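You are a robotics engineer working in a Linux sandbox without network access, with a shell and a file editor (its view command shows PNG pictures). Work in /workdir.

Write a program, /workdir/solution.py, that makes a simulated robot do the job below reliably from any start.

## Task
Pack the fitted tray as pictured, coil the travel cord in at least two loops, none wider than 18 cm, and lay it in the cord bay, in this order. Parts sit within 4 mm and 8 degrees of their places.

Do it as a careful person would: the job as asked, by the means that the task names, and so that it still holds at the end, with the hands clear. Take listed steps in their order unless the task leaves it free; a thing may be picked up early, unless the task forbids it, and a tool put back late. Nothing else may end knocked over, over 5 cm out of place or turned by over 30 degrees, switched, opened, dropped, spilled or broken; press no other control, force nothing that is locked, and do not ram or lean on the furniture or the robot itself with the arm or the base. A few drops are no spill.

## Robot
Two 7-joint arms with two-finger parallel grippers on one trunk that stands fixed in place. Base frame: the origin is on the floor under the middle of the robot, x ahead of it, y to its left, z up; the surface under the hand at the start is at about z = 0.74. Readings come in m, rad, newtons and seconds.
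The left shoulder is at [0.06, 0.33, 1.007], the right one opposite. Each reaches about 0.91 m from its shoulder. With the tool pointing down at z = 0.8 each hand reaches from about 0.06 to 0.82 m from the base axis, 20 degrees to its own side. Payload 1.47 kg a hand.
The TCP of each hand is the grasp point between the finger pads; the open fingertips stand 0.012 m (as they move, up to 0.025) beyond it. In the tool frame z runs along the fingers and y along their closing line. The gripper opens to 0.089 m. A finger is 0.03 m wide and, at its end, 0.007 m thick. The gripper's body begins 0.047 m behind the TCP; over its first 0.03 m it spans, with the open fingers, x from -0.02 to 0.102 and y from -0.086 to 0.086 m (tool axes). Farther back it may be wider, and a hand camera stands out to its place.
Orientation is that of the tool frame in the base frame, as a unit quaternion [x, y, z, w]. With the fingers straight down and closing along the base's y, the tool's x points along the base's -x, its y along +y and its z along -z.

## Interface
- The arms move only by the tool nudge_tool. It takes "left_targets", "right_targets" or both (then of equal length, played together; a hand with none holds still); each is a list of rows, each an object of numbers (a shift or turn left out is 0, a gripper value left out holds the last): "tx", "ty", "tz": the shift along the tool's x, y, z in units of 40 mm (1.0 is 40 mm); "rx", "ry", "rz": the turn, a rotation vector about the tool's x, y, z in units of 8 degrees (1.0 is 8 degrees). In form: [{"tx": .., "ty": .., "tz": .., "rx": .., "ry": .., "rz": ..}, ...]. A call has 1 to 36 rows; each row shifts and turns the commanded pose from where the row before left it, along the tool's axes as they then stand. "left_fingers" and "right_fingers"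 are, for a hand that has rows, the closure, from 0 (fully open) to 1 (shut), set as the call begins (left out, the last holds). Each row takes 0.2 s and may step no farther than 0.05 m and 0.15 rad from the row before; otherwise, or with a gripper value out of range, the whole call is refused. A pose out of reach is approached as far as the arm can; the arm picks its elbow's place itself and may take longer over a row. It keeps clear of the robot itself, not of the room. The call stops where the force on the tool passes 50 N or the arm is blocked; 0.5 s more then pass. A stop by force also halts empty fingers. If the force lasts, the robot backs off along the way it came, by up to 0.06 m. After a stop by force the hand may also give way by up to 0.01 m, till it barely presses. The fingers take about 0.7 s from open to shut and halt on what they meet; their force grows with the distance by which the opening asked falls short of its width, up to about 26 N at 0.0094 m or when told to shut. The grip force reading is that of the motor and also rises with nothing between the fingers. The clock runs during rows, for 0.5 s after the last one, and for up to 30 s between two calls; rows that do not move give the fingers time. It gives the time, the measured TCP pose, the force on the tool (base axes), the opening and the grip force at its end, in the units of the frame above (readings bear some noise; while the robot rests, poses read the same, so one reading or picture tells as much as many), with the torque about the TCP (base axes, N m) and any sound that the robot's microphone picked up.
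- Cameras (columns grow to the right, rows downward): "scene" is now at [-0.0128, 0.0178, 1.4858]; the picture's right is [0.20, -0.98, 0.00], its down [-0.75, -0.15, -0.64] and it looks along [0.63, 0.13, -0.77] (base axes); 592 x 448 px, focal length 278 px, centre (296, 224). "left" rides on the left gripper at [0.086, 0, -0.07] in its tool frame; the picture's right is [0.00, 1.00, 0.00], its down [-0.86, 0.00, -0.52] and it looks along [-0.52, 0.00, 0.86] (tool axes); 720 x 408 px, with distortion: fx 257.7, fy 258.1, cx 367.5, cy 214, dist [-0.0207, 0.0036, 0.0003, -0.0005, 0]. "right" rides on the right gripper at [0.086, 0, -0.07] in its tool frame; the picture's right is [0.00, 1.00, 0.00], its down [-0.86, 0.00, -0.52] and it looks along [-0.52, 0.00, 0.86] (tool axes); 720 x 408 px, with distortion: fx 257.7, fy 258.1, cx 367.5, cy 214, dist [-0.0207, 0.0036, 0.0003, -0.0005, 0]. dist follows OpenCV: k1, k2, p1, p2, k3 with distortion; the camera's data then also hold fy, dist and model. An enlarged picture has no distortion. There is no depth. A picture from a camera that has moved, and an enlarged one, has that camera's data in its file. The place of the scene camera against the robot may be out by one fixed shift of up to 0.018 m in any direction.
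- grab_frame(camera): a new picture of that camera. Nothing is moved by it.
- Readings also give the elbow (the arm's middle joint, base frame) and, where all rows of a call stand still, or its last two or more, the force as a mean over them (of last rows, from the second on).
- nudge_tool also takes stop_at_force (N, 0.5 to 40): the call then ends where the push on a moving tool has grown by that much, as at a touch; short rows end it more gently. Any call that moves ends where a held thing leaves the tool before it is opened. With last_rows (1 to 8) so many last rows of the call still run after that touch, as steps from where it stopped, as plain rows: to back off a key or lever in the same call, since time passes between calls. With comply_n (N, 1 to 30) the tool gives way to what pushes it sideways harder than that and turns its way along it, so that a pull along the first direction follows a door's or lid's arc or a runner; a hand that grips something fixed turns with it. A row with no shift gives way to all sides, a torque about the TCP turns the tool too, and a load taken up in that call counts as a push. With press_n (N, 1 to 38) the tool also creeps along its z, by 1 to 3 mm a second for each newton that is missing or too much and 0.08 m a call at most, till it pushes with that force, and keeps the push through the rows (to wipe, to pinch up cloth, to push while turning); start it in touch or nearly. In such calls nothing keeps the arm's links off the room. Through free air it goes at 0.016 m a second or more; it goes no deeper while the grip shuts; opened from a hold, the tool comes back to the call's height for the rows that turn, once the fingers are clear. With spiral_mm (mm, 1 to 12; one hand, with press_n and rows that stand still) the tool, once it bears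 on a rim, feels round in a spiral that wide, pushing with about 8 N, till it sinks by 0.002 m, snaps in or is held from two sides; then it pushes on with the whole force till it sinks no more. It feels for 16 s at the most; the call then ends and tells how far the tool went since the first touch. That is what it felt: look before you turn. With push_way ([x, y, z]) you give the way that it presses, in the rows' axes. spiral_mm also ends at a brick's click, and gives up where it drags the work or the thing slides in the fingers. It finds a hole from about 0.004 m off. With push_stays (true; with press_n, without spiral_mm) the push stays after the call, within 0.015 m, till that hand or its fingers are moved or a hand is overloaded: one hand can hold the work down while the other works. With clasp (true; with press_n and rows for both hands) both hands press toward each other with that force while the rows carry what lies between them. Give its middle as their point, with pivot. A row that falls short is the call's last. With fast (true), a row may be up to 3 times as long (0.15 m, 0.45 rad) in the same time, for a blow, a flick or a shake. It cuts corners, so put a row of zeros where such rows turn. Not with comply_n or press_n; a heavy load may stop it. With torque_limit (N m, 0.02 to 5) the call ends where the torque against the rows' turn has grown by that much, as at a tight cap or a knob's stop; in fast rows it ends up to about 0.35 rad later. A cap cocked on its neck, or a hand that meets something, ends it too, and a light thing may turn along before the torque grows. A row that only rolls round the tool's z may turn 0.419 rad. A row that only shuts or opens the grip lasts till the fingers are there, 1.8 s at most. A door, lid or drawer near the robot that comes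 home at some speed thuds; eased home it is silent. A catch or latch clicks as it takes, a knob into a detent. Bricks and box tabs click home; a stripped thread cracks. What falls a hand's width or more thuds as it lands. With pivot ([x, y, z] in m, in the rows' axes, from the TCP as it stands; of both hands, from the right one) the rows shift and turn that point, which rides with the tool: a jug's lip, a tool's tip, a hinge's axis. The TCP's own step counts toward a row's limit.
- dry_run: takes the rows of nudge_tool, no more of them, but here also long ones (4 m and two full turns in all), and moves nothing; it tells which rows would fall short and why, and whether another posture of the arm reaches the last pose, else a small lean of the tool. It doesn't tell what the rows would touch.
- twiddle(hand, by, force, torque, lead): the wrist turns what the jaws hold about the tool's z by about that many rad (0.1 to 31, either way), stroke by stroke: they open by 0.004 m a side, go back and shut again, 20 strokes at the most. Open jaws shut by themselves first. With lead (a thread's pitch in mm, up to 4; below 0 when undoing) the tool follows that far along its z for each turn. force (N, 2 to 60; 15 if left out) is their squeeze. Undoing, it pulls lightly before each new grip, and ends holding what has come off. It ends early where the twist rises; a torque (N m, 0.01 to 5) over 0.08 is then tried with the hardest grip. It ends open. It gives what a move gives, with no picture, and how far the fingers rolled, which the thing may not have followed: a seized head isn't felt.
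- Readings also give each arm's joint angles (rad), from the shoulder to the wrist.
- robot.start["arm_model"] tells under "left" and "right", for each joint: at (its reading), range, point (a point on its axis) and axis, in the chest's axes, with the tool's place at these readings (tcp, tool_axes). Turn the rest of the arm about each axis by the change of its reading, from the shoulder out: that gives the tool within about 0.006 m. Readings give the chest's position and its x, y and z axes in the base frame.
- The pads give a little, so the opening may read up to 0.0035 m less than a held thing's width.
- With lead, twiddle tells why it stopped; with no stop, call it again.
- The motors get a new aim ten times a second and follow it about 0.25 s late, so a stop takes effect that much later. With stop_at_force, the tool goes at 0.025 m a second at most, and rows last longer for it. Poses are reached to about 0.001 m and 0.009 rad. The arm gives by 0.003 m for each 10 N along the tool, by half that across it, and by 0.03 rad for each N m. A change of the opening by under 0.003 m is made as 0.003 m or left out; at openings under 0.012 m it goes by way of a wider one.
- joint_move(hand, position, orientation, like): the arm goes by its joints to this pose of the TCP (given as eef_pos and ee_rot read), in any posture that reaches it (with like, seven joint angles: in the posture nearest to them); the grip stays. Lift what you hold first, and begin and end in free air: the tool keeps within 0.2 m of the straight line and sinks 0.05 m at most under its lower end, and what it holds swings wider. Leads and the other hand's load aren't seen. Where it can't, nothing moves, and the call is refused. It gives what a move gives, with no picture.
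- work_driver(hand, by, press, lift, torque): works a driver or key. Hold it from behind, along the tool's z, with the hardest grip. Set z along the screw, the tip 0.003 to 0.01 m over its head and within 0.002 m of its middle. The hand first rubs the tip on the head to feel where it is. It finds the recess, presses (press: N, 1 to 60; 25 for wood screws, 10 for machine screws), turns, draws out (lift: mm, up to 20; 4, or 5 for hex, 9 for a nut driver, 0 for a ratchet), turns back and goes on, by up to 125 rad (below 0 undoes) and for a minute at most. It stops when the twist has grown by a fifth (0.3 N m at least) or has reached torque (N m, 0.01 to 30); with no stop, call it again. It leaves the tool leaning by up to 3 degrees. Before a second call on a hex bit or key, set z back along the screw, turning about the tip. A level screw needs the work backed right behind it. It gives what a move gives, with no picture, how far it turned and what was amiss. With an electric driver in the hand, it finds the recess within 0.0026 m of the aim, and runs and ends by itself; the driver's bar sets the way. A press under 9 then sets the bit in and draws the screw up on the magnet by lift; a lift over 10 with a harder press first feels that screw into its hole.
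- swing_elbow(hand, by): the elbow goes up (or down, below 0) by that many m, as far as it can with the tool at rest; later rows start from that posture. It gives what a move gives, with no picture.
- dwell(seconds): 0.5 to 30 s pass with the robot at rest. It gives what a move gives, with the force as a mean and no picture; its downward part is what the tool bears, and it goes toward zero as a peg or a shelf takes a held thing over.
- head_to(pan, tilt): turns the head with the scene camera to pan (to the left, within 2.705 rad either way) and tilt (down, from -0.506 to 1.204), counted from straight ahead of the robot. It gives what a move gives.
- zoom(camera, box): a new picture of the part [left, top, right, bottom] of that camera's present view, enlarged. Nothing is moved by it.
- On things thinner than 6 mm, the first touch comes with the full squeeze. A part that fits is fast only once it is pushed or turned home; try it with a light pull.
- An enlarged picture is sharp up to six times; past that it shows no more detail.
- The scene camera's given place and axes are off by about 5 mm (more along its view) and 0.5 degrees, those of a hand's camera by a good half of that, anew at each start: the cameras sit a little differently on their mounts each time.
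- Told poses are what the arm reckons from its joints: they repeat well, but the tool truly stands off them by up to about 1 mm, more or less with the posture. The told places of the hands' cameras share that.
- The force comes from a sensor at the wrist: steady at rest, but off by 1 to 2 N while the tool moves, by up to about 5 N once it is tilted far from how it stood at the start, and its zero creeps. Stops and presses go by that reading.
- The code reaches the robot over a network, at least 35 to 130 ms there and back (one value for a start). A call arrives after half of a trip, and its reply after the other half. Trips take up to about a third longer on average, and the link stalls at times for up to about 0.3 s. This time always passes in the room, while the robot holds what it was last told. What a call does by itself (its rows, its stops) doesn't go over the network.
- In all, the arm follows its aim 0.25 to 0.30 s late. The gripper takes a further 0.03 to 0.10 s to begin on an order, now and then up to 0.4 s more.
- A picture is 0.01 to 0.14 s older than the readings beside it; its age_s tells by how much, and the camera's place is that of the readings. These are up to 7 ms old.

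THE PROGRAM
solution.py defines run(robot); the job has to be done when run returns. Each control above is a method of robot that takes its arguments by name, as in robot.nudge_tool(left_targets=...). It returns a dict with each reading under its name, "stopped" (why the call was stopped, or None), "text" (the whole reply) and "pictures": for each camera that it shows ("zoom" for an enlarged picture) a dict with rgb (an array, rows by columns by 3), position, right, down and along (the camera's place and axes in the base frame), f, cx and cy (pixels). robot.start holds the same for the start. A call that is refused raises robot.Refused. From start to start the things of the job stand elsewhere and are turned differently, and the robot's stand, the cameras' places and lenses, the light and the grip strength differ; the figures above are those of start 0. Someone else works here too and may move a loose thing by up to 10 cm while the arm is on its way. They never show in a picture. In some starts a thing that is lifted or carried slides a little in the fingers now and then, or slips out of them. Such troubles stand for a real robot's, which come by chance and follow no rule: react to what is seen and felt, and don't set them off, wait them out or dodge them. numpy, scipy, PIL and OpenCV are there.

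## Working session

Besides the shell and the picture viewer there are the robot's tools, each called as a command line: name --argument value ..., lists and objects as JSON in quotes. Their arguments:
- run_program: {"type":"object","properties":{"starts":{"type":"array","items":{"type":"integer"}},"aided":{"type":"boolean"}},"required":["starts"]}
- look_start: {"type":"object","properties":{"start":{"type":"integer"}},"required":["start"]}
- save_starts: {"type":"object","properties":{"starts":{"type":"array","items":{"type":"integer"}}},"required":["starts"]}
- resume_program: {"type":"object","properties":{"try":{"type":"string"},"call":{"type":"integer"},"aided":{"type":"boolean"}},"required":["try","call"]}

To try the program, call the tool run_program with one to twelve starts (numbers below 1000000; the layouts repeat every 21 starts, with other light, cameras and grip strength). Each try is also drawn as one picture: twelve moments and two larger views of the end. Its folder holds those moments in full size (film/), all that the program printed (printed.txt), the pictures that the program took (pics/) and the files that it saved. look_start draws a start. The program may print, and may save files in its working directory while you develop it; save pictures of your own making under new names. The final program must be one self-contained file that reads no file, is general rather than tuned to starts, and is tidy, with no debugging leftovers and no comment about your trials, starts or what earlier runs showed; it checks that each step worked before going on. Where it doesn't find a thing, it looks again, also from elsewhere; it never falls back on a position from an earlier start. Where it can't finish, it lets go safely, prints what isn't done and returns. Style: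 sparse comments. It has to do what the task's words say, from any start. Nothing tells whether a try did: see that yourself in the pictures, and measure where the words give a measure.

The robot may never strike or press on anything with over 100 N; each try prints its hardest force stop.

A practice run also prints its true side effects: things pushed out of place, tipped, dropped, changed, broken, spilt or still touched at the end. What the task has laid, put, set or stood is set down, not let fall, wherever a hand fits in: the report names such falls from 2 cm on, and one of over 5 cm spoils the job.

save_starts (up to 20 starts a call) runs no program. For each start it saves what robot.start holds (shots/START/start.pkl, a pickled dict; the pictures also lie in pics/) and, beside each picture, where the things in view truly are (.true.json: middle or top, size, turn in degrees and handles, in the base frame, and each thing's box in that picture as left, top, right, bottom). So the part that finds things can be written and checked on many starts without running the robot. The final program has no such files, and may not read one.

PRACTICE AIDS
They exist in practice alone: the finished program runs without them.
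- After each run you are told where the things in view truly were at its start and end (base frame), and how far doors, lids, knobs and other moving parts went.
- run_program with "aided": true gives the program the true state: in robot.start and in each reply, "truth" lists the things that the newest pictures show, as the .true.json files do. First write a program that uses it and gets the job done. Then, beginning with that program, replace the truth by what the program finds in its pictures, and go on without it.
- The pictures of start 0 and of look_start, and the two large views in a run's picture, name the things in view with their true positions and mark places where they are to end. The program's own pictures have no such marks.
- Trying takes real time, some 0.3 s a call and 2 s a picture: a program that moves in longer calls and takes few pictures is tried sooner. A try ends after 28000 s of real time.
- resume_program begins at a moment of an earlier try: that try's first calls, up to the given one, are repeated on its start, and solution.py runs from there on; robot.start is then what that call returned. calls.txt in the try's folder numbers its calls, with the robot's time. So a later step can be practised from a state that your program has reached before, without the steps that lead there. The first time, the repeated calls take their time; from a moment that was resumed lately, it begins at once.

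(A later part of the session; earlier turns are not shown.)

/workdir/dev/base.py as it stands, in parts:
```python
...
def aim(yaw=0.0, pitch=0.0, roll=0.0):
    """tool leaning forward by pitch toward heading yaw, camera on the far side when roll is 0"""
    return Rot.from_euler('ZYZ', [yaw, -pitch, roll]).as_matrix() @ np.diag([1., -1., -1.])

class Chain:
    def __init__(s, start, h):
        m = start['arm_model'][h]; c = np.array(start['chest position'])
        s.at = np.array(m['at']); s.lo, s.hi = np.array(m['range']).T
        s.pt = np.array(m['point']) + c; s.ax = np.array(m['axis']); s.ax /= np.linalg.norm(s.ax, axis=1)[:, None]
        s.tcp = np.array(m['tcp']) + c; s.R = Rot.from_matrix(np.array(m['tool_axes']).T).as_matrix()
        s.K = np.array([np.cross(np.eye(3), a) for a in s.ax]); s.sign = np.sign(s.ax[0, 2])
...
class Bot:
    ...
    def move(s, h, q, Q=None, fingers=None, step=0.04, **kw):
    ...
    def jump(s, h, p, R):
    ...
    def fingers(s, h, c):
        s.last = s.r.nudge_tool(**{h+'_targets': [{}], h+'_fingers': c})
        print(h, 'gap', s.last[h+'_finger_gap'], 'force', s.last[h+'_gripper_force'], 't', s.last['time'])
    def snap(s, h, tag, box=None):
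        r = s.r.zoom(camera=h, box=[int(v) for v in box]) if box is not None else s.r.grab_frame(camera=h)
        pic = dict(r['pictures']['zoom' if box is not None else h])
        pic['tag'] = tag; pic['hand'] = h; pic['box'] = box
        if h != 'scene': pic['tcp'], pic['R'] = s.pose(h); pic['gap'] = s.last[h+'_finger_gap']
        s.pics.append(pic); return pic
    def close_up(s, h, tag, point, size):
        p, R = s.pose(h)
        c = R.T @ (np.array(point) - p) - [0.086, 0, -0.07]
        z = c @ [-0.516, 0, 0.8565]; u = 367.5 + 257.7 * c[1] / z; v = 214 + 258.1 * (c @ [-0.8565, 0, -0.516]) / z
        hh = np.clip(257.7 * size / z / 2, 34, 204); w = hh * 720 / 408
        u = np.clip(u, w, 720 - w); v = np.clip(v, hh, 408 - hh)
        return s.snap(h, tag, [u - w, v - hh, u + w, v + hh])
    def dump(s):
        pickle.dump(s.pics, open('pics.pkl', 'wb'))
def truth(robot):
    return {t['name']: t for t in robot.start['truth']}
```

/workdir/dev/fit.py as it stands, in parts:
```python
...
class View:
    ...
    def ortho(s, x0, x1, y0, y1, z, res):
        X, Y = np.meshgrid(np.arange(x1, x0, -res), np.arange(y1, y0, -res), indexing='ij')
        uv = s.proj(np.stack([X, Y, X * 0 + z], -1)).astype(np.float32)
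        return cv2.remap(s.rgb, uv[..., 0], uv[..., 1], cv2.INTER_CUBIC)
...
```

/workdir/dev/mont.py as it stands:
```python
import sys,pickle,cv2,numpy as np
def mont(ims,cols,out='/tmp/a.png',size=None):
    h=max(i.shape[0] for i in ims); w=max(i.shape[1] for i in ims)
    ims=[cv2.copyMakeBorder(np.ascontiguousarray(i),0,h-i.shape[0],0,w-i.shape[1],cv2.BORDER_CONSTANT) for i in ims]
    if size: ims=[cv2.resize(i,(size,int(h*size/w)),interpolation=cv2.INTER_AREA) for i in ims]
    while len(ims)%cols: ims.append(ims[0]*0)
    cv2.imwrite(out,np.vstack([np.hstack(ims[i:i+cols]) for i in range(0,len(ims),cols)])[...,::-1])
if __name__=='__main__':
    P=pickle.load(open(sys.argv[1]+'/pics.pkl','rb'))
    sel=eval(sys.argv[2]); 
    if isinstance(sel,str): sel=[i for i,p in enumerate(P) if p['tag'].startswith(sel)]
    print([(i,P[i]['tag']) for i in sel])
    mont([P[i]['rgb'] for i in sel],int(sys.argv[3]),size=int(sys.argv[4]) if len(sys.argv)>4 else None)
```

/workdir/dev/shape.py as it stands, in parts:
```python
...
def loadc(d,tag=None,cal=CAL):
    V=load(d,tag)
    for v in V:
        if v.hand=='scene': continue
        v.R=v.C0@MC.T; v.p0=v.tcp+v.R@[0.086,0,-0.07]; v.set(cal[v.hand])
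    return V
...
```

View /tmp/a.png

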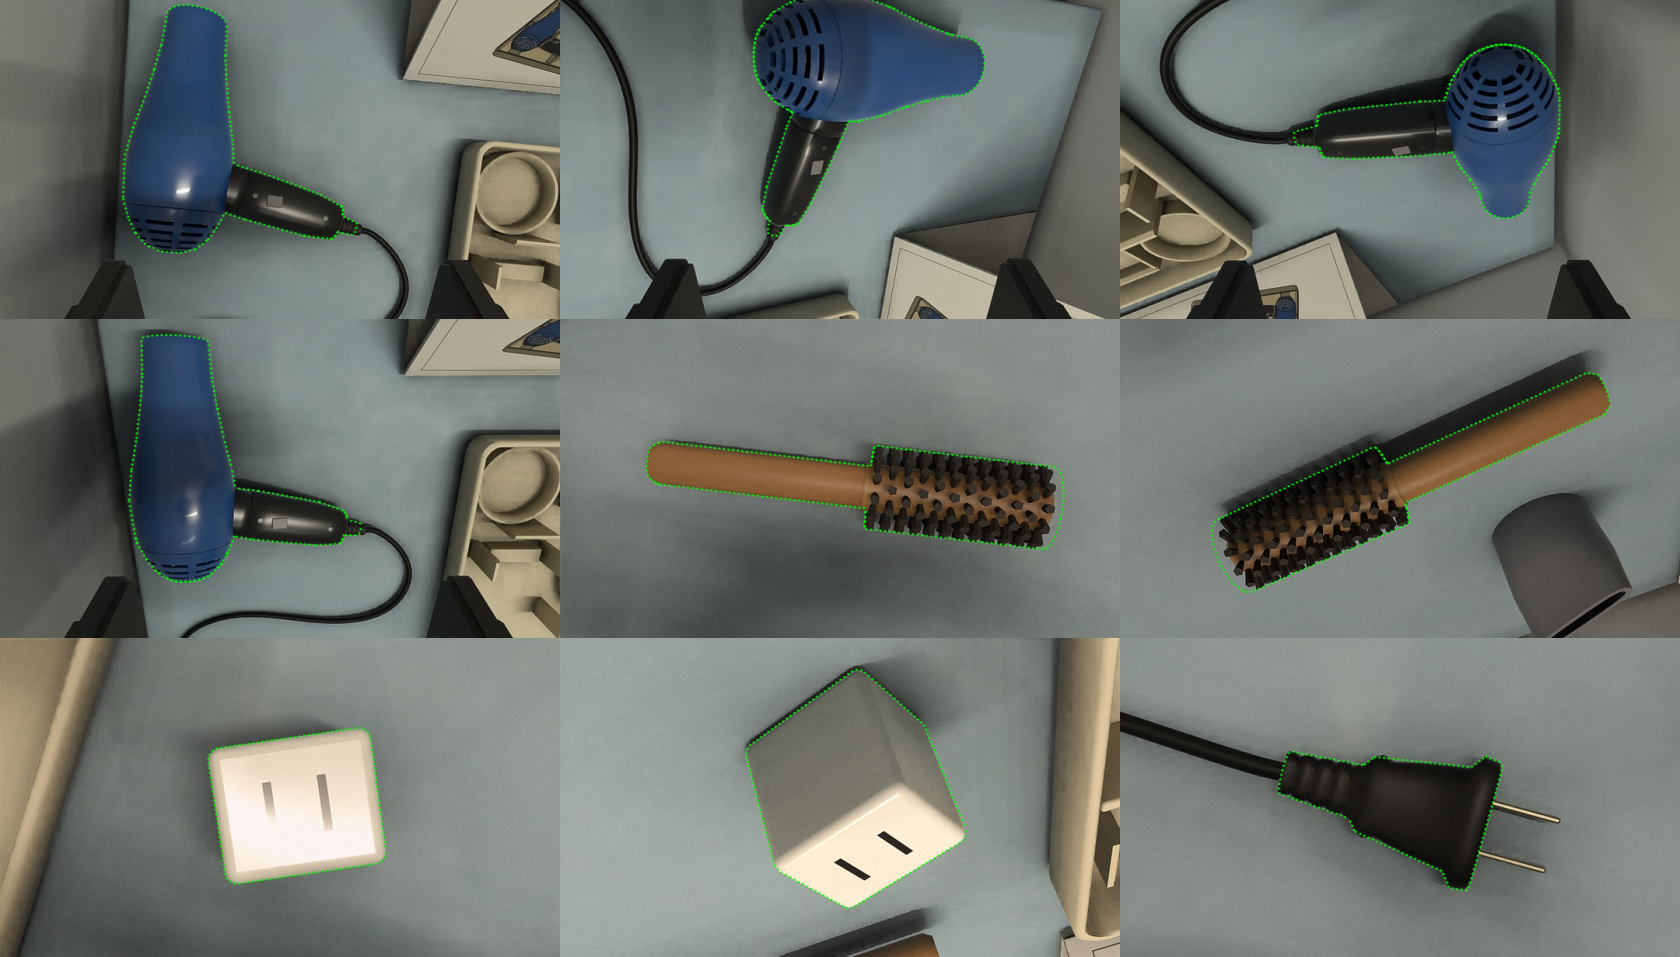

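View /tmp/b.png

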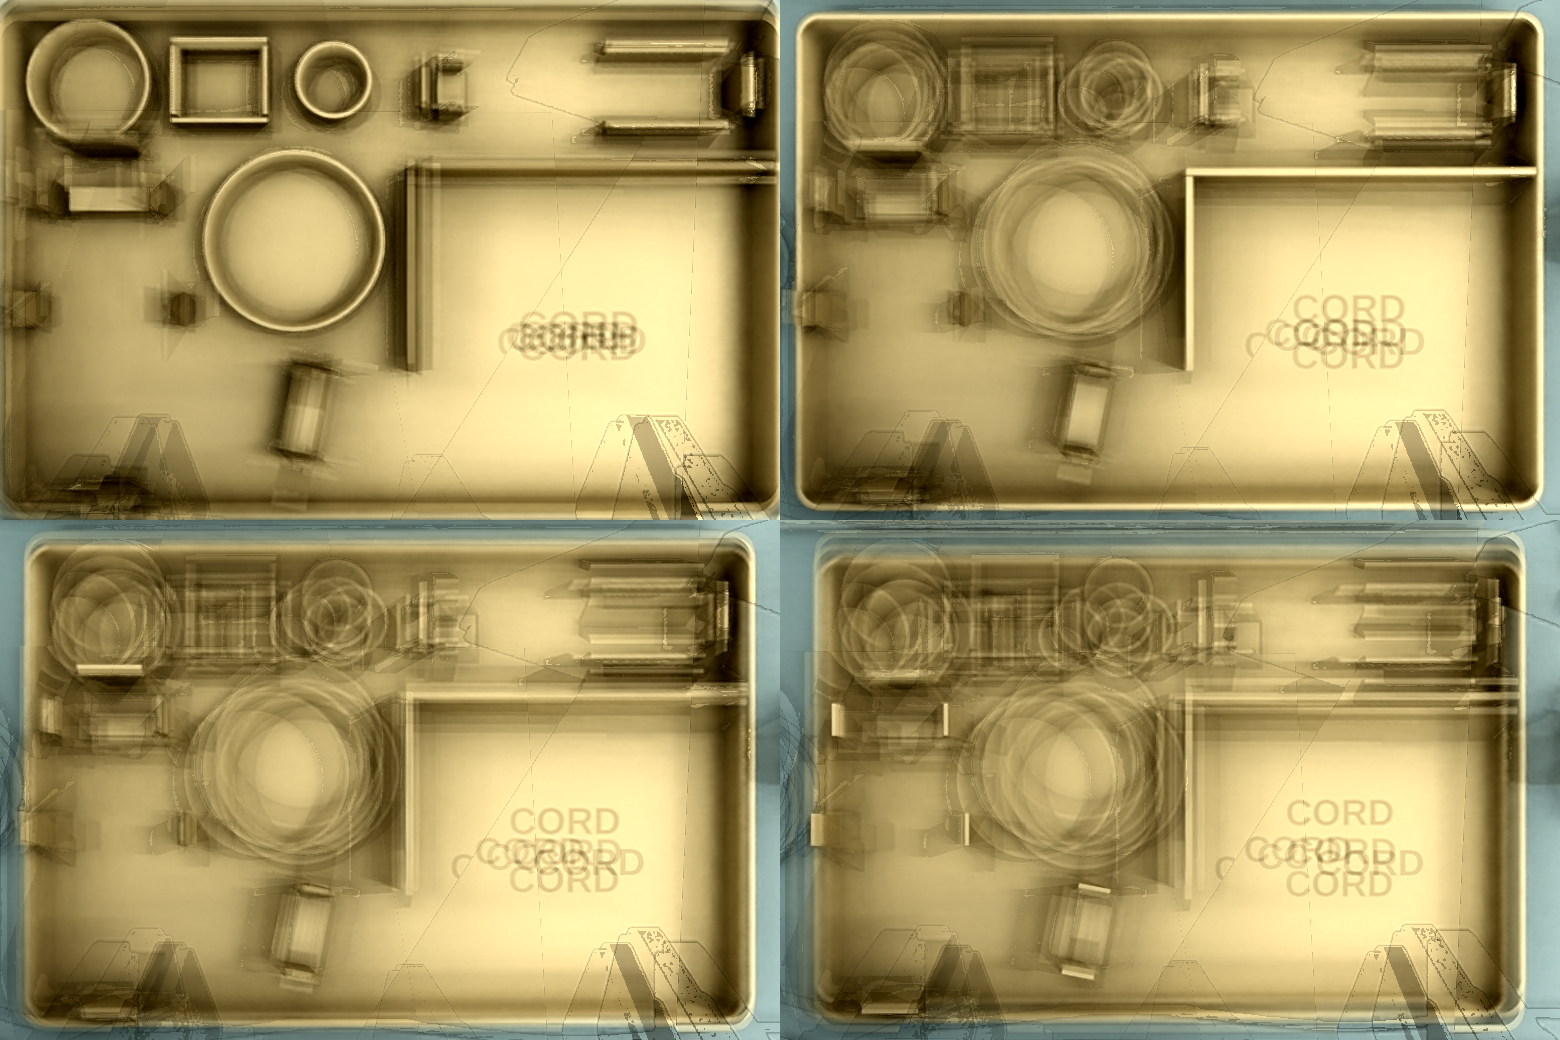

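```bash
cd /workdir
cat > dev/cordlen.py <<'E'
from shape import *
v=loadc('runs/006_start0','cord')[1]
res=0.001; O=v.ortho(0.25,0.85,-0.3,0.6,0.743,res); g=cv2.GaussianBlur(O.mean(2).astype(np.float32),(0,0),1.2)
p=np.array([(0.85-0.677)/res,(0.6-0.372)/res]); a=np.arctan2(1,-0.2); pts=[p]
for i in range(125):
    c=a+np.linspace(-.5,.5,41); q=p+10*np.c_[np.cos(c),np.sin(c)]
    s=map_coordinates(g,q.T,order=1); k=s.argmin(); p=q[k]; a=c[k]; pts.append(p)
    if 0.6-p[1]*res<-0.188: break
pts=np.array(pts); print(len(pts)-1,'cm'); W=np.c_[0.85-pts[:,0]*res,0.6-pts[:,1]*res]; print(W[::10]); np.save('dev/cord0.npy',W)
print(O[int((0.85-.46)/res)-25:int((0.85-.46)/res)+10,500].mean(1).round())
print('wall',O[300,30:70].mean(1).round())
E
python3 dev/cordlen.py
cat dev/base.py > solution.py; cat >> solution.py <<'E'

def run(robot):
    b = Bot(robot)
    T = truth(robot); tray = np.array(T['fitted tray']['centre']) * [1, 1, 0]
    def scene(tag):
        b.snap('scene', tag, [150, 100, 450, 327])
    def force(h):
        r = robot.dwell(seconds=0.5); b.last = r; print('force', r[h+'_wrist_force'], r[h+'_ft_torque'], r[h+'_finger_gap'])
    robot.head_to(pan=0.25, tilt=0.87)
    b.jump('right', [0.3, -0.4, 1.0], aim(0, 0.2))
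    o = tray + [0.028, 0.393, 0.782]; Rd = Rot.from_rotvec([.24, .14, -.022]).as_matrix()
    hd = np.array([-np.sin(0.197), -np.cos(0.197), 0])
    g = np.array([0.054, 0, 0.008]) + 0.058 * hd
    G = np.array([hd, np.cross([0, 0, -1], hd), [0, 0, -1]]).T
    R = Rd @ G; p = o + Rd @ g
    b.jump('left', p + [0, -0.02, 0.1], R); b.fingers('left', 0.3); force('left')
    b.move('left', p - 0.05 * R[:, 2], R); b.move('left', p, R, step=0.02); b.fingers('left', 1); b.snap('left', 'grip'); force('left')
    b.move('left', p + [0, -0.01, 0.1], R, step=0.02); force('left'); b.snap('left', 'lift')
    place = tray + [-0.111, 0.14, 0.781] + g
    b.move('left', [0.5, 0.38, 0.88], G, step=0.03); force('left'); b.snap('left', 'level'); scene('a')
    b.move('left', [0.38, 0.3, 0.86], G, step=0.03); b.move('left', [0.38, 0.05, 0.86], G, step=0.03); scene('b')
    b.move('left', place + [0, -0.03, 0.07], G, step=0.03); b.move('left', place + [0, 0, 0.05], G, step=0.03); scene('c'); b.snap('left', 'above'); force('left')
    b.move('left', place - [0, 0, 0.003], G, stop_at_force=8); force('left'); b.snap('left', 'down')
    b.fingers('left', 0.47)
    b.move('left', place + [0, 0, 0.12], G); b.fingers('left', 0)
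    b.jump('left', [0.46, 0.2, 1.0], aim(0, 0.45)); b.snap('left', 'done'); b.close_up('left', 'done', place, 0.25)
    b.dump()
E
```

```text
110 cm
[[ 0.677   0.372 ]
 [ 0.601   0.3371]
 [ 0.5858  0.4319]
 [ 0.5598  0.5235]
 [ 0.4769  0.4999]
 [ 0.49    0.4028]
 [ 0.4683  0.3057]
 [ 0.464   0.2065]
 [ 0.468   0.1068]
 [ 0.459   0.0072]
 [ 0.467  -0.0924]
 [ 0.467  -0.192 ]]
[135. 138. 140. 141. 140. 141. 142. 142. 140. 138. 136. 133. 130. 129. 129. 128.  87.  40.  24.  39.  55.  86. 125. 152. 152. 151. 151. 152. 153. 154. 155. 159. 162. 163. 163.]
wall [ 84.  83.  80.  76.  71.  68.  65.  63.  62.  62.  59.  57.  54.  55.  55.  66.  84. 102. 109. 113. 112. 112. 113. 114. 115. 115. 115. 115. 115. 114. 113. 113. 113. 112. 112. 113. 115.  95.  64.
  36.]
```

run_program --starts '[0]' --aided true

```text
start 0: the program ran to its end; ended at 41 s after 34 calls; force stops 0; side effects: none; picture: runs/007_start0/film.png
truly, at the start (base frame, m): blue travel dryer middle [0.731, 0.453, 0.761], turned -92.0 degrees; diffuser bowl middle [0.6, -0.26, 0.768], turned -70.0 degrees; styling nozzle middle [0.854, -0.149, 0.767], turned 129.0 degrees; plug adapter middle [0.645, -0.136, 0.76], turned -63.0 degrees; heat spray middle [0.748, -0.352, 0.775], turned 129.0 degrees; round brush middle [0.758, -0.195, 0.755], turned -85.0 degrees; heat spray cap middle [0.511, -0.308, 0.752], turned -66.0 degrees; travel cord middle [0.511, 0.258, 0.743]; cord bay top [0.586, 0.012, 0.745], turned -90.0 degrees; travel dryer plug middle [0.465, -0.223, 0.748], turned -180.0 degrees; lint filter middle [0.5, -0.44, 0.749], turned -90.0 degrees; motor carrier middle [0.6, -0.43, 0.752], turned -90.0 degrees; fitted tray middle [0.625, 0.11, 0.762], turned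 -90.0 degrees; filter cap middle [0.5, -0.53, 0.752], turned -90.0 degrees; mica sleeve middle [0.7, -0.44, 0.771], turned -90.0 degrees
truly, at the end (base frame, m): blue travel dryer middle [0.595, 0.199, 0.781], turned -90.0 degrees; diffuser bowl middle [0.6, -0.26, 0.768], turned -70.0 degrees; styling nozzle middle [0.854, -0.149, 0.767], turned 129.0 degrees; plug adapter middle [0.645, -0.136, 0.76], turned -63.0 degrees; heat spray middle [0.748, -0.352, 0.775], turned 129.0 degrees; round brush middle [0.758, -0.195, 0.755], turned -85.0 degrees; heat spray cap middle [0.511, -0.308, 0.752], turned -66.0 degrees; travel cord middle [0.352, 0.044, 0.749]; cord bay top [0.586, 0.012, 0.745], turned -90.0 degrees; fitted tray middle [0.625, 0.11, 0.762], turned -90.0 degrees; lint filter middle [0.5, -0.44, 0.749], turned -90.0 degrees; filter cap middle [0.5, -0.53, 0.752], turned -90.0 degrees; travel dryer plug middle [0.527, -0.256, 0.748], turned -116.0 degrees; motor carrier middle [0.6, -0.43, 0.752], turned -90.0 degrees; fan rotor middle [0.6, -0.53, 0.753], turned -90.0 degrees
right to [ 0.3 -0.4  1. ] err mm [ 0.  -0.2 -0.1] deg 0.18 None t 4.2 [-0.33 -1.02 -0.01  2.75  0.06  1.22 -0.35]
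left to [0.694 0.426 0.87 ] err mm [ 0.9 -1.6  0.7] deg 0.15 None t 7.0 [-0.06  0.8   0.01  1.15 -0.26  1.32 -1.77]
left gap 0.0619 force 0.0 t 9.0
force [0.2, 0.3, 0.3] [-0.05, 0.04, 0.02] 0.0619
left to [0.701 0.434 0.818] err mm [-0.2 -0.7  1. ] deg 0.36 None t 11.1 [-0.08  0.88  0.    1.16 -0.27  1.23 -1.76]
left to [0.694 0.446 0.77 ] err mm [-0.  -0.  -0.6] deg 0.39 None t 12.3 [-0.1   0.93  0.    1.22 -0.28  1.13 -1.76]
left gap 0.0357 force 26.1 t 13.7
force [-0.1, 0.4, 2.9] [-0.01, 0.01, -0.01] 0.0357
left to [0.694 0.436 0.87 ] err mm [ 0.6 -0.9 -1.7] deg 0.75 None t 16.9 [-0.09  0.82  0.02  1.12 -0.27  1.34 -1.79]
force [0.2, 0.2, -3.2] [-0.15, 0.11, 0.01] 0.0357
left to [0.5  0.38 0.88] err mm [-0.5 -0.3 -0.6] deg 0.25 None t 20.2 [-0.21  0.03  0.1   2.28 -0.    0.84 -1.88]
force [0.1, 0.0, -3.1] [-0.12, 0.08, 0.0] 0.0357
left to [0.38 0.3  0.86] err mm [-0.2 -0.4 -0.8] deg 0.34 None t 23.1 [-0.09 -0.34  0.19  2.71  0.09  0.77 -1.74]
left to [0.38 0.05 0.86] err mm [ 0.2 -0.5  0.7] deg 0.59 None t 25.4 [ 0.15  0.    0.57  2.37 -0.    0.76 -1.04]
left to [0.557 0.163 0.859] err mm [-0.1  0.3  1.1] deg 0.44 None t 27.5 [-0.02  0.32  0.38  1.98 -0.16  0.87 -1.33]
left to [0.557 0.193 0.839] err mm [ 0.2  0.4 -0.4] deg 0.11 None t 28.6 [-0.07  0.33  0.35  2.03 -0.16  0.81 -1.39]
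force [0.1, -0.2, -3.1] [-0.13, 0.09, 0.0] 0.0357
left to [0.557 0.193 0.786] err mm [ 0.7 -0.7  1.2] deg 0.16 None t 32.5 [-0.04  0.44  0.32  2.05 -0.22  0.69 -1.34]
force [0.8, 0.3, -0.3] [-0.01, 0.04, -0.01] 0.0357
left gap 0.0473 force 0.1 t 34.7
left to [0.557 0.193 0.909] err mm [ 0.3 -0.2  0. ] deg 0.16 None t 36.1 [-0.09  0.22  0.38  1.95 -0.1   0.99 -1.43]
left gap 0.0889 force 0.1 t 37.3
left to [0.46 0.2  1.  ] err mm [-0.3  0.7  0.2] deg 0.24 None t 40.3 [ 0.35 -0.47  0.02  2.54 -0.25  0.66  0.53]
```

```bash
cd /workdir; python3 dev/mont.py runs/007_start0 "range(10)" 3 560
```

```text
[(0, 'grip'), (1, 'lift'), (2, 'level'), (3, 'a'), (4, 'b'), (5, 'c'), (6, 'above'), (7, 'down'), (8, 'done'), (9, 'done')]
```

View /tmp/a.png

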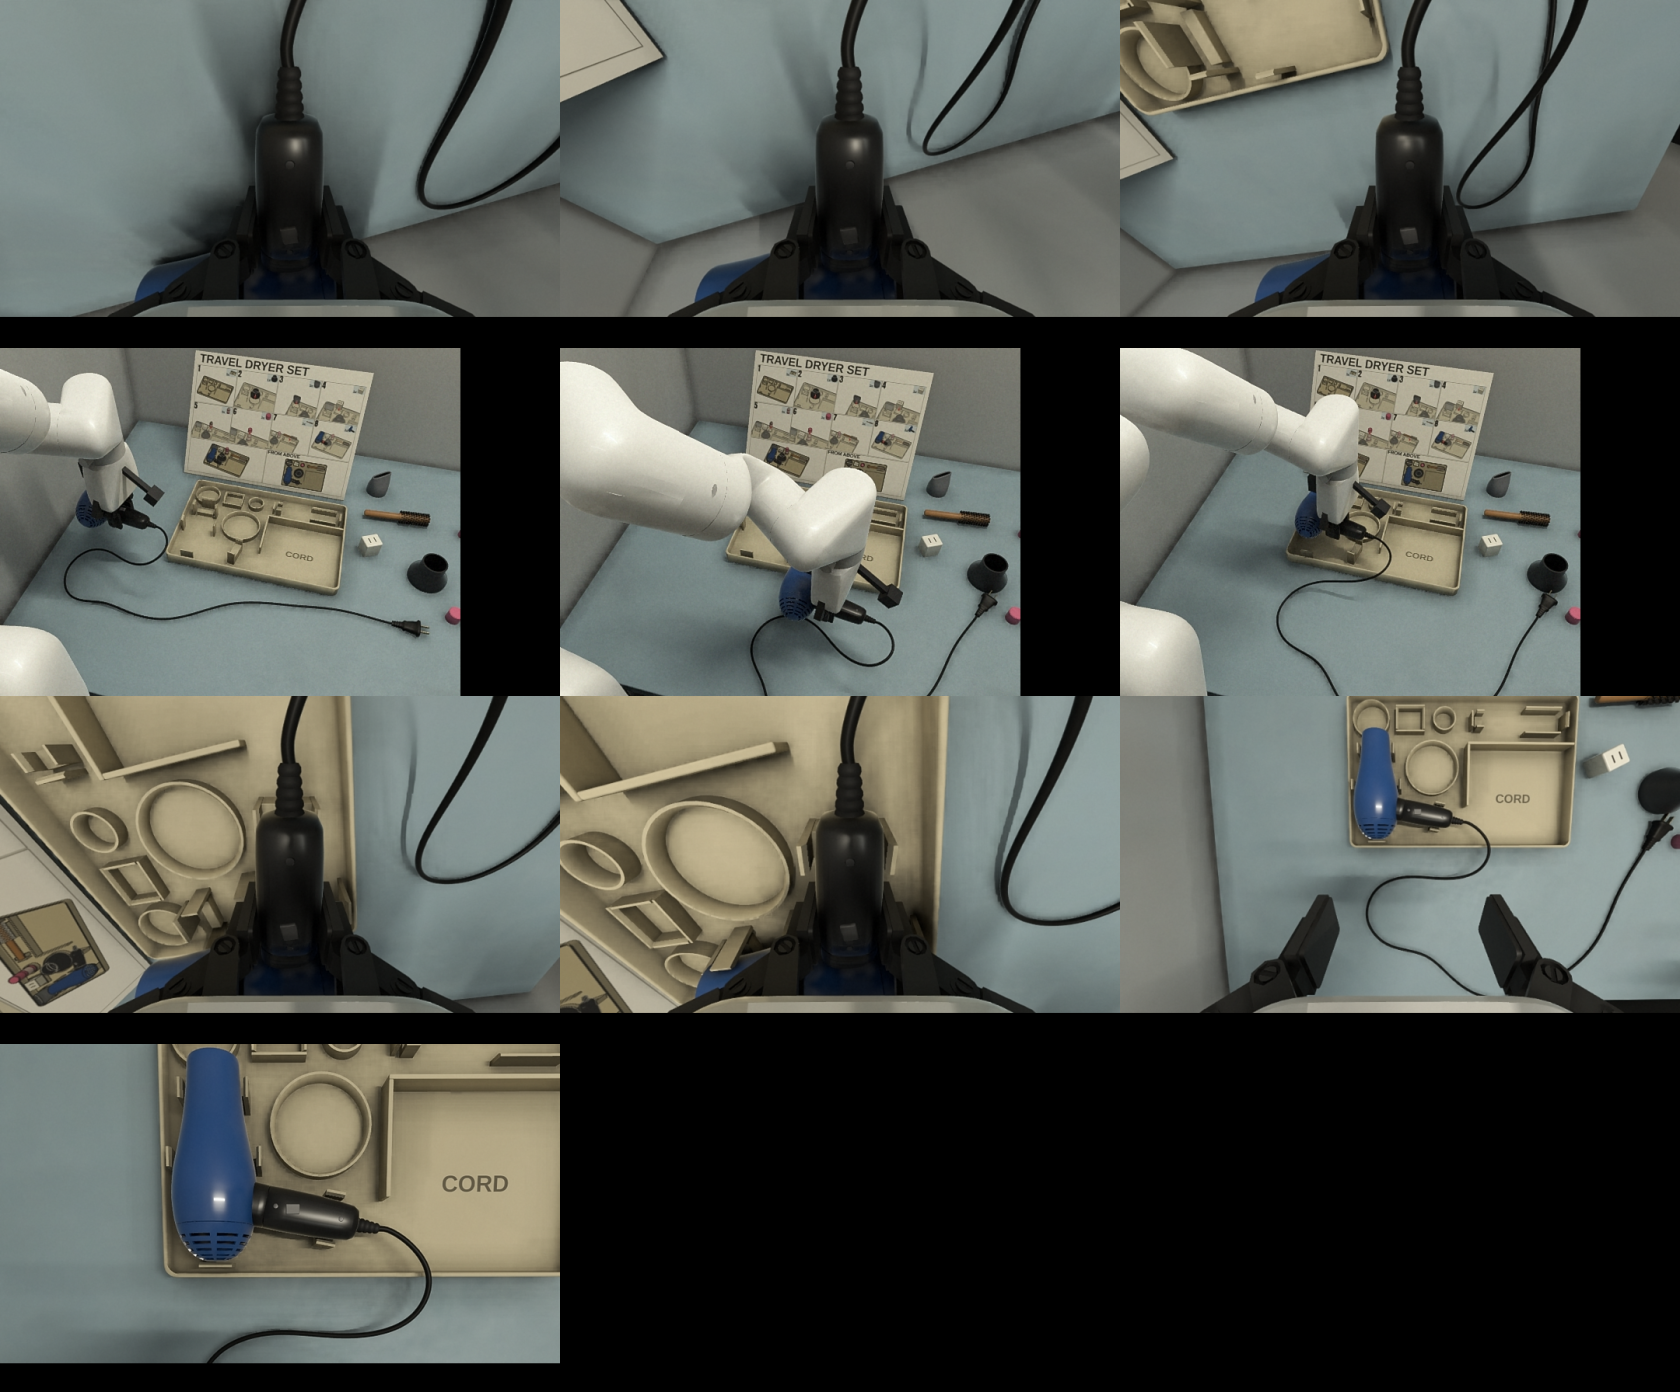

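```bash
cd /workdir; python3 - <<'E'
s=open('dev/base.py').read()
s=s.replace("""        m = start['arm_model'][h]; c = np.array(start['chest position'])
""","""        g = 1 if h == 'left' else -1; y = 0.33 * g; c = np.zeros(3)
        m = dict(at=[0] * 7, range=[[-3.05433, 3.05433], [-2.02458, 2.05949], [-3.05433, 3.05433], [-0.05236, 3.15905], [-3.05433, 3.05433], [-1.65806, 3.10669], [-3.05433, 3.05433]],
                 point=[[.06, y, 1.007], [.06, y, 1.007], [.06, y, 1.3], [.1125, y, 1.3], [.035, y, 1.6425], [.035, y, 1.6425], [-.041, y, 1.7395]],
                 axis=[[0, 0, -g], [0, 1., 0]] * 3 + [[0, 0, -g]], tcp=[-.041, y, 1.8893], tool_axes=np.diag([-1., -1, 1]))
""")
s+='''
def here(robot):
    robot.start.update({k: v for k, v in robot.dwell(seconds=0.5).items() if k != 'pictures'})
'''
open('dev/base.py','w').write(s)
E
cat dev/base.py > solution.py; cat >> solution.py <<'E'

def run(robot):
    here(robot); b = Bot(robot)
    def scene(tag):
        b.snap('scene', tag)
    def force(h):
        r = robot.dwell(seconds=0.5); b.last = r; print('force', r[h+'_wrist_force'], r[h+'_ft_torque'], r[h+'_finger_gap'])
    robot.head_to(pan=0.0, tilt=0.87)
    b.jump('left', [0.35, 0.33, 1.0], aim(0, 0.2))
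    scene('0')
    r = robot.grab_frame(camera='scene'); T = {t['name']: t for t in r['truth']}; print(T['travel dryer plug'], T['travel cord'])
    c = np.array([0.527, -0.256, 0.748]); a = np.radians(-116 + 90)
    d = np.array([np.cos(a), np.sin(a), 0])
    R = aim(a, 0.0, 0)
    p = c - 0.006 * d + [0, 0, 0.018]
    b.jump('right', p + [0, 0, 0.1], R); b.fingers('right', 0.45); b.snap('right', 'pre'); force('right')
    b.move('right', p, R, step=0.02); b.fingers('right', 1)
    b.move('right', p + [0, 0, 0.1], R, step=0.02); force('right'); scene('1')
    b.move('right', [0.45, -0.3, 1.1], aim(-0.8, 0, 0)); force('right'); scene('2')
    b.move('right', [0.45, -0.65, 1.1], aim(-1.4, 0, 0)); force('right'); scene('3')
    b.move('right', [0.4, -0.85, 1.0], aim(-1.4, 0, 0)); force('right'); scene('4')
    b.move('right', [0.4, -0.65, 0.9], aim(-1.4, 0, 0)); force('right'); scene('5')
    b.move('right', [0.4, -0.3, 0.85], aim(-1.4, 0, 0)); force('right'); scene('6')
    b.move('right', [0.4, -0.3, 0.768], aim(-1.4, 0, 0)); b.fingers('right', 0.4); b.move('right', [0.4, -0.4, 1.0], aim(-1.4, 0, 0)); scene('7')
    robot.dwell(seconds=10); scene('8')
    b.dump()
E
```

```text
(no output)
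```

resume_program --try "runs/007_start0" --call 34 --aided true

```text
start 0: the program ran to its end; ended at 87 s after 35 calls; force stops 0; side effects: none; picture: runs/008_start0/film.png
truly, at the start (base frame, m): blue travel dryer middle [0.731, 0.453, 0.761], turned -92.0 degrees; diffuser bowl middle [0.6, -0.26, 0.768], turned -70.0 degrees; styling nozzle middle [0.854, -0.149, 0.767], turned 129.0 degrees; plug adapter middle [0.645, -0.136, 0.76], turned -63.0 degrees; heat spray middle [0.748, -0.352, 0.775], turned 129.0 degrees; round brush middle [0.758, -0.195, 0.755], turned -85.0 degrees; heat spray cap middle [0.511, -0.308, 0.752], turned -66.0 degrees; travel cord middle [0.511, 0.258, 0.743]; cord bay top [0.586, 0.012, 0.745], turned -90.0 degrees; travel dryer plug middle [0.465, -0.223, 0.748], turned -180.0 degrees; lint filter middle [0.5, -0.44, 0.749], turned -90.0 degrees; motor carrier middle [0.6, -0.43, 0.752], turned -90.0 degrees; fitted tray middle [0.625, 0.11, 0.762], turned -90.0 degrees; filter cap middle [0.5, -0.53, 0.752], turned -90.0 degrees; mica sleeve middle [0.7, -0.44, 0.771], turned -90.0 degrees
truly, at the end (base frame, m): blue travel dryer middle [0.595, 0.199, 0.781], turned -90.0 degrees; diffuser bowl middle [0.601, -0.26, 0.768], turned -70.0 degrees; styling nozzle middle [0.854, -0.149, 0.767], turned 129.0 degrees; plug adapter middle [0.645, -0.136, 0.76], turned -63.0 degrees; heat spray middle [0.748, -0.352, 0.775], turned 129.0 degrees; round brush middle [0.758, -0.195, 0.755], turned -85.0 degrees; heat spray cap middle [0.511, -0.308, 0.752], turned -66.0 degrees; travel cord middle [0.362, 0.08, 0.749]; cord bay top [0.586, 0.012, 0.745], turned -90.0 degrees; travel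 dryer plug middle [0.403, -0.312, 0.748], turned -153.0 degrees; lint filter middle [0.5, -0.44, 0.749], turned -90.0 degrees; filter cap middle [0.5, -0.53, 0.752], turned -90.0 degrees; motor carrier middle [0.6, -0.43, 0.752], turned -90.0 degrees; fan rotor middle [0.6, -0.53, 0.753], turned -90.0 degrees; mica sleeve middle [0.7, -0.44, 0.771], turned -90.0 degrees; heater coil middle [0.7, -0.53, 0.769], turned -90.0 degrees
left to [0.35 0.33 1.  ] err mm [0.4 0.  0.2] deg 0.27 None t 44.3 [ 0.   -0.85 -0.    2.68  0.    1.1  -0.  ]
{'name': 'travel dryer plug', 'centre': [0.527, -0.256, 0.748], 'size': [0.034, 0.018, 0.069], 'yaw': -116.0, 'tilt': 96, 'foot_top_z': [0.734, 0.762]} {'name': 'travel cord', 'centre': [0.352, 0.044, 0.749], 'corners': [[0.253, -0.108, 0.742], [0.497, -0.241, 0.744], [0.541, 0.112, 0.781], [0.337, 0.264, 0.743]], 'top_z': 0.782}
right to [ 0.522 -0.253  0.866] err mm [0.1 0.3 0. ] deg 0.38 None t 46.5 [ 0.12  0.13  0.04  2.19 -0.01  0.82  0.62]
right gap 0.0486 force 0.0 t 47.7
force [0.1, -0.2, 0.3] [0.05, 0.01, 0.0] 0.0486
right to [ 0.522 -0.253  0.766] err mm [ 0.5 -0.5 -0.2] deg 0.26 None t 50.7 [ 0.12  0.34  0.04  2.26 -0.02  0.54  0.63]
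right gap 0.0269 force 26.0 t 51.9
right to [ 0.522 -0.253  0.866] err mm [-0.5 -0.1  0.1] deg 0.23 None t 53.7 [ 0.12  0.12  0.04  2.2  -0.01  0.81  0.62]
force [-0.1, -0.3, 0.1] [0.05, -0.04, -0.01] 0.0269
right to [ 0.45 -0.3   1.1 ] err mm [0.6 0.2 0.4] deg 0.23 None t 57.1 [ 0.06 -0.28  0.01  1.95  0.    1.48  0.87]
force [-0.1, 0.2, 0.1] [-0.04, -0.02, 0.0] 0.0262
right to [ 0.45 -0.65  1.1 ] err mm [-0.8 -0.3  0.7] deg 0.51 None t 60.8 [-0.31  0.1  -0.41  1.54  0.03  1.5   0.69]
force [0.1, 0.0, -0.2] [0.0, 0.0, -0.01] 0.0262
right to [ 0.4  -0.85  1.  ] err mm [ 0.2  1.2 -0.3] deg 0.64 None t 63.8 [-0.65  0.58 -0.52  1.22  0.29  1.41  0.26]
force [0.3, -0.2, -0.3] [0.07, 0.04, -0.01] 0.0262
right to [ 0.4  -0.65  0.9 ] err mm [-0.4  0.8  1. ] deg 0.2 None t 66.8 [-0.27  0.08 -0.5   2.16  0.05  0.92  0.61]
force [0.0, -0.2, 0.1] [0.02, -0.01, -0.01] 0.0262
right to [ 0.4  -0.3   0.85] err mm [-0.6 -0.3 -0.6] deg 0.25 None t 70.3 [ 0.08 -0.24  0.01  2.66  0.    0.72  1.48]
force [-0.3, -0.1, 0.0] [-0.01, -0.06, -0.02] 0.0262
right to [ 0.4   -0.3    0.768] err mm [0.  0.  1.6] deg 0.46 None t 72.9 [ 0.07  0.02  0.02  2.71 -0.01  0.41  1.5 ]
right gap 0.0536 force 0.0 t 73.9
right to [ 0.4 -0.4  1. ] err mm [ 0.4 -0.1 -0.1] deg 0.12 None t 75.9 [-0.02 -0.44 -0.15  2.37 -0.07  1.22  1.26]
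```

```bash
cd /workdir; python3 dev/mont.py runs/008_start0 "[0,2,3,4,5,6,7,8,9]" 3 592
```

```text
[(0, '0'), (2, '1'), (3, '2'), (4, '3'), (5, '4'), (6, '5'), (7, '6'), (8, '7'), (9, '8')]
```

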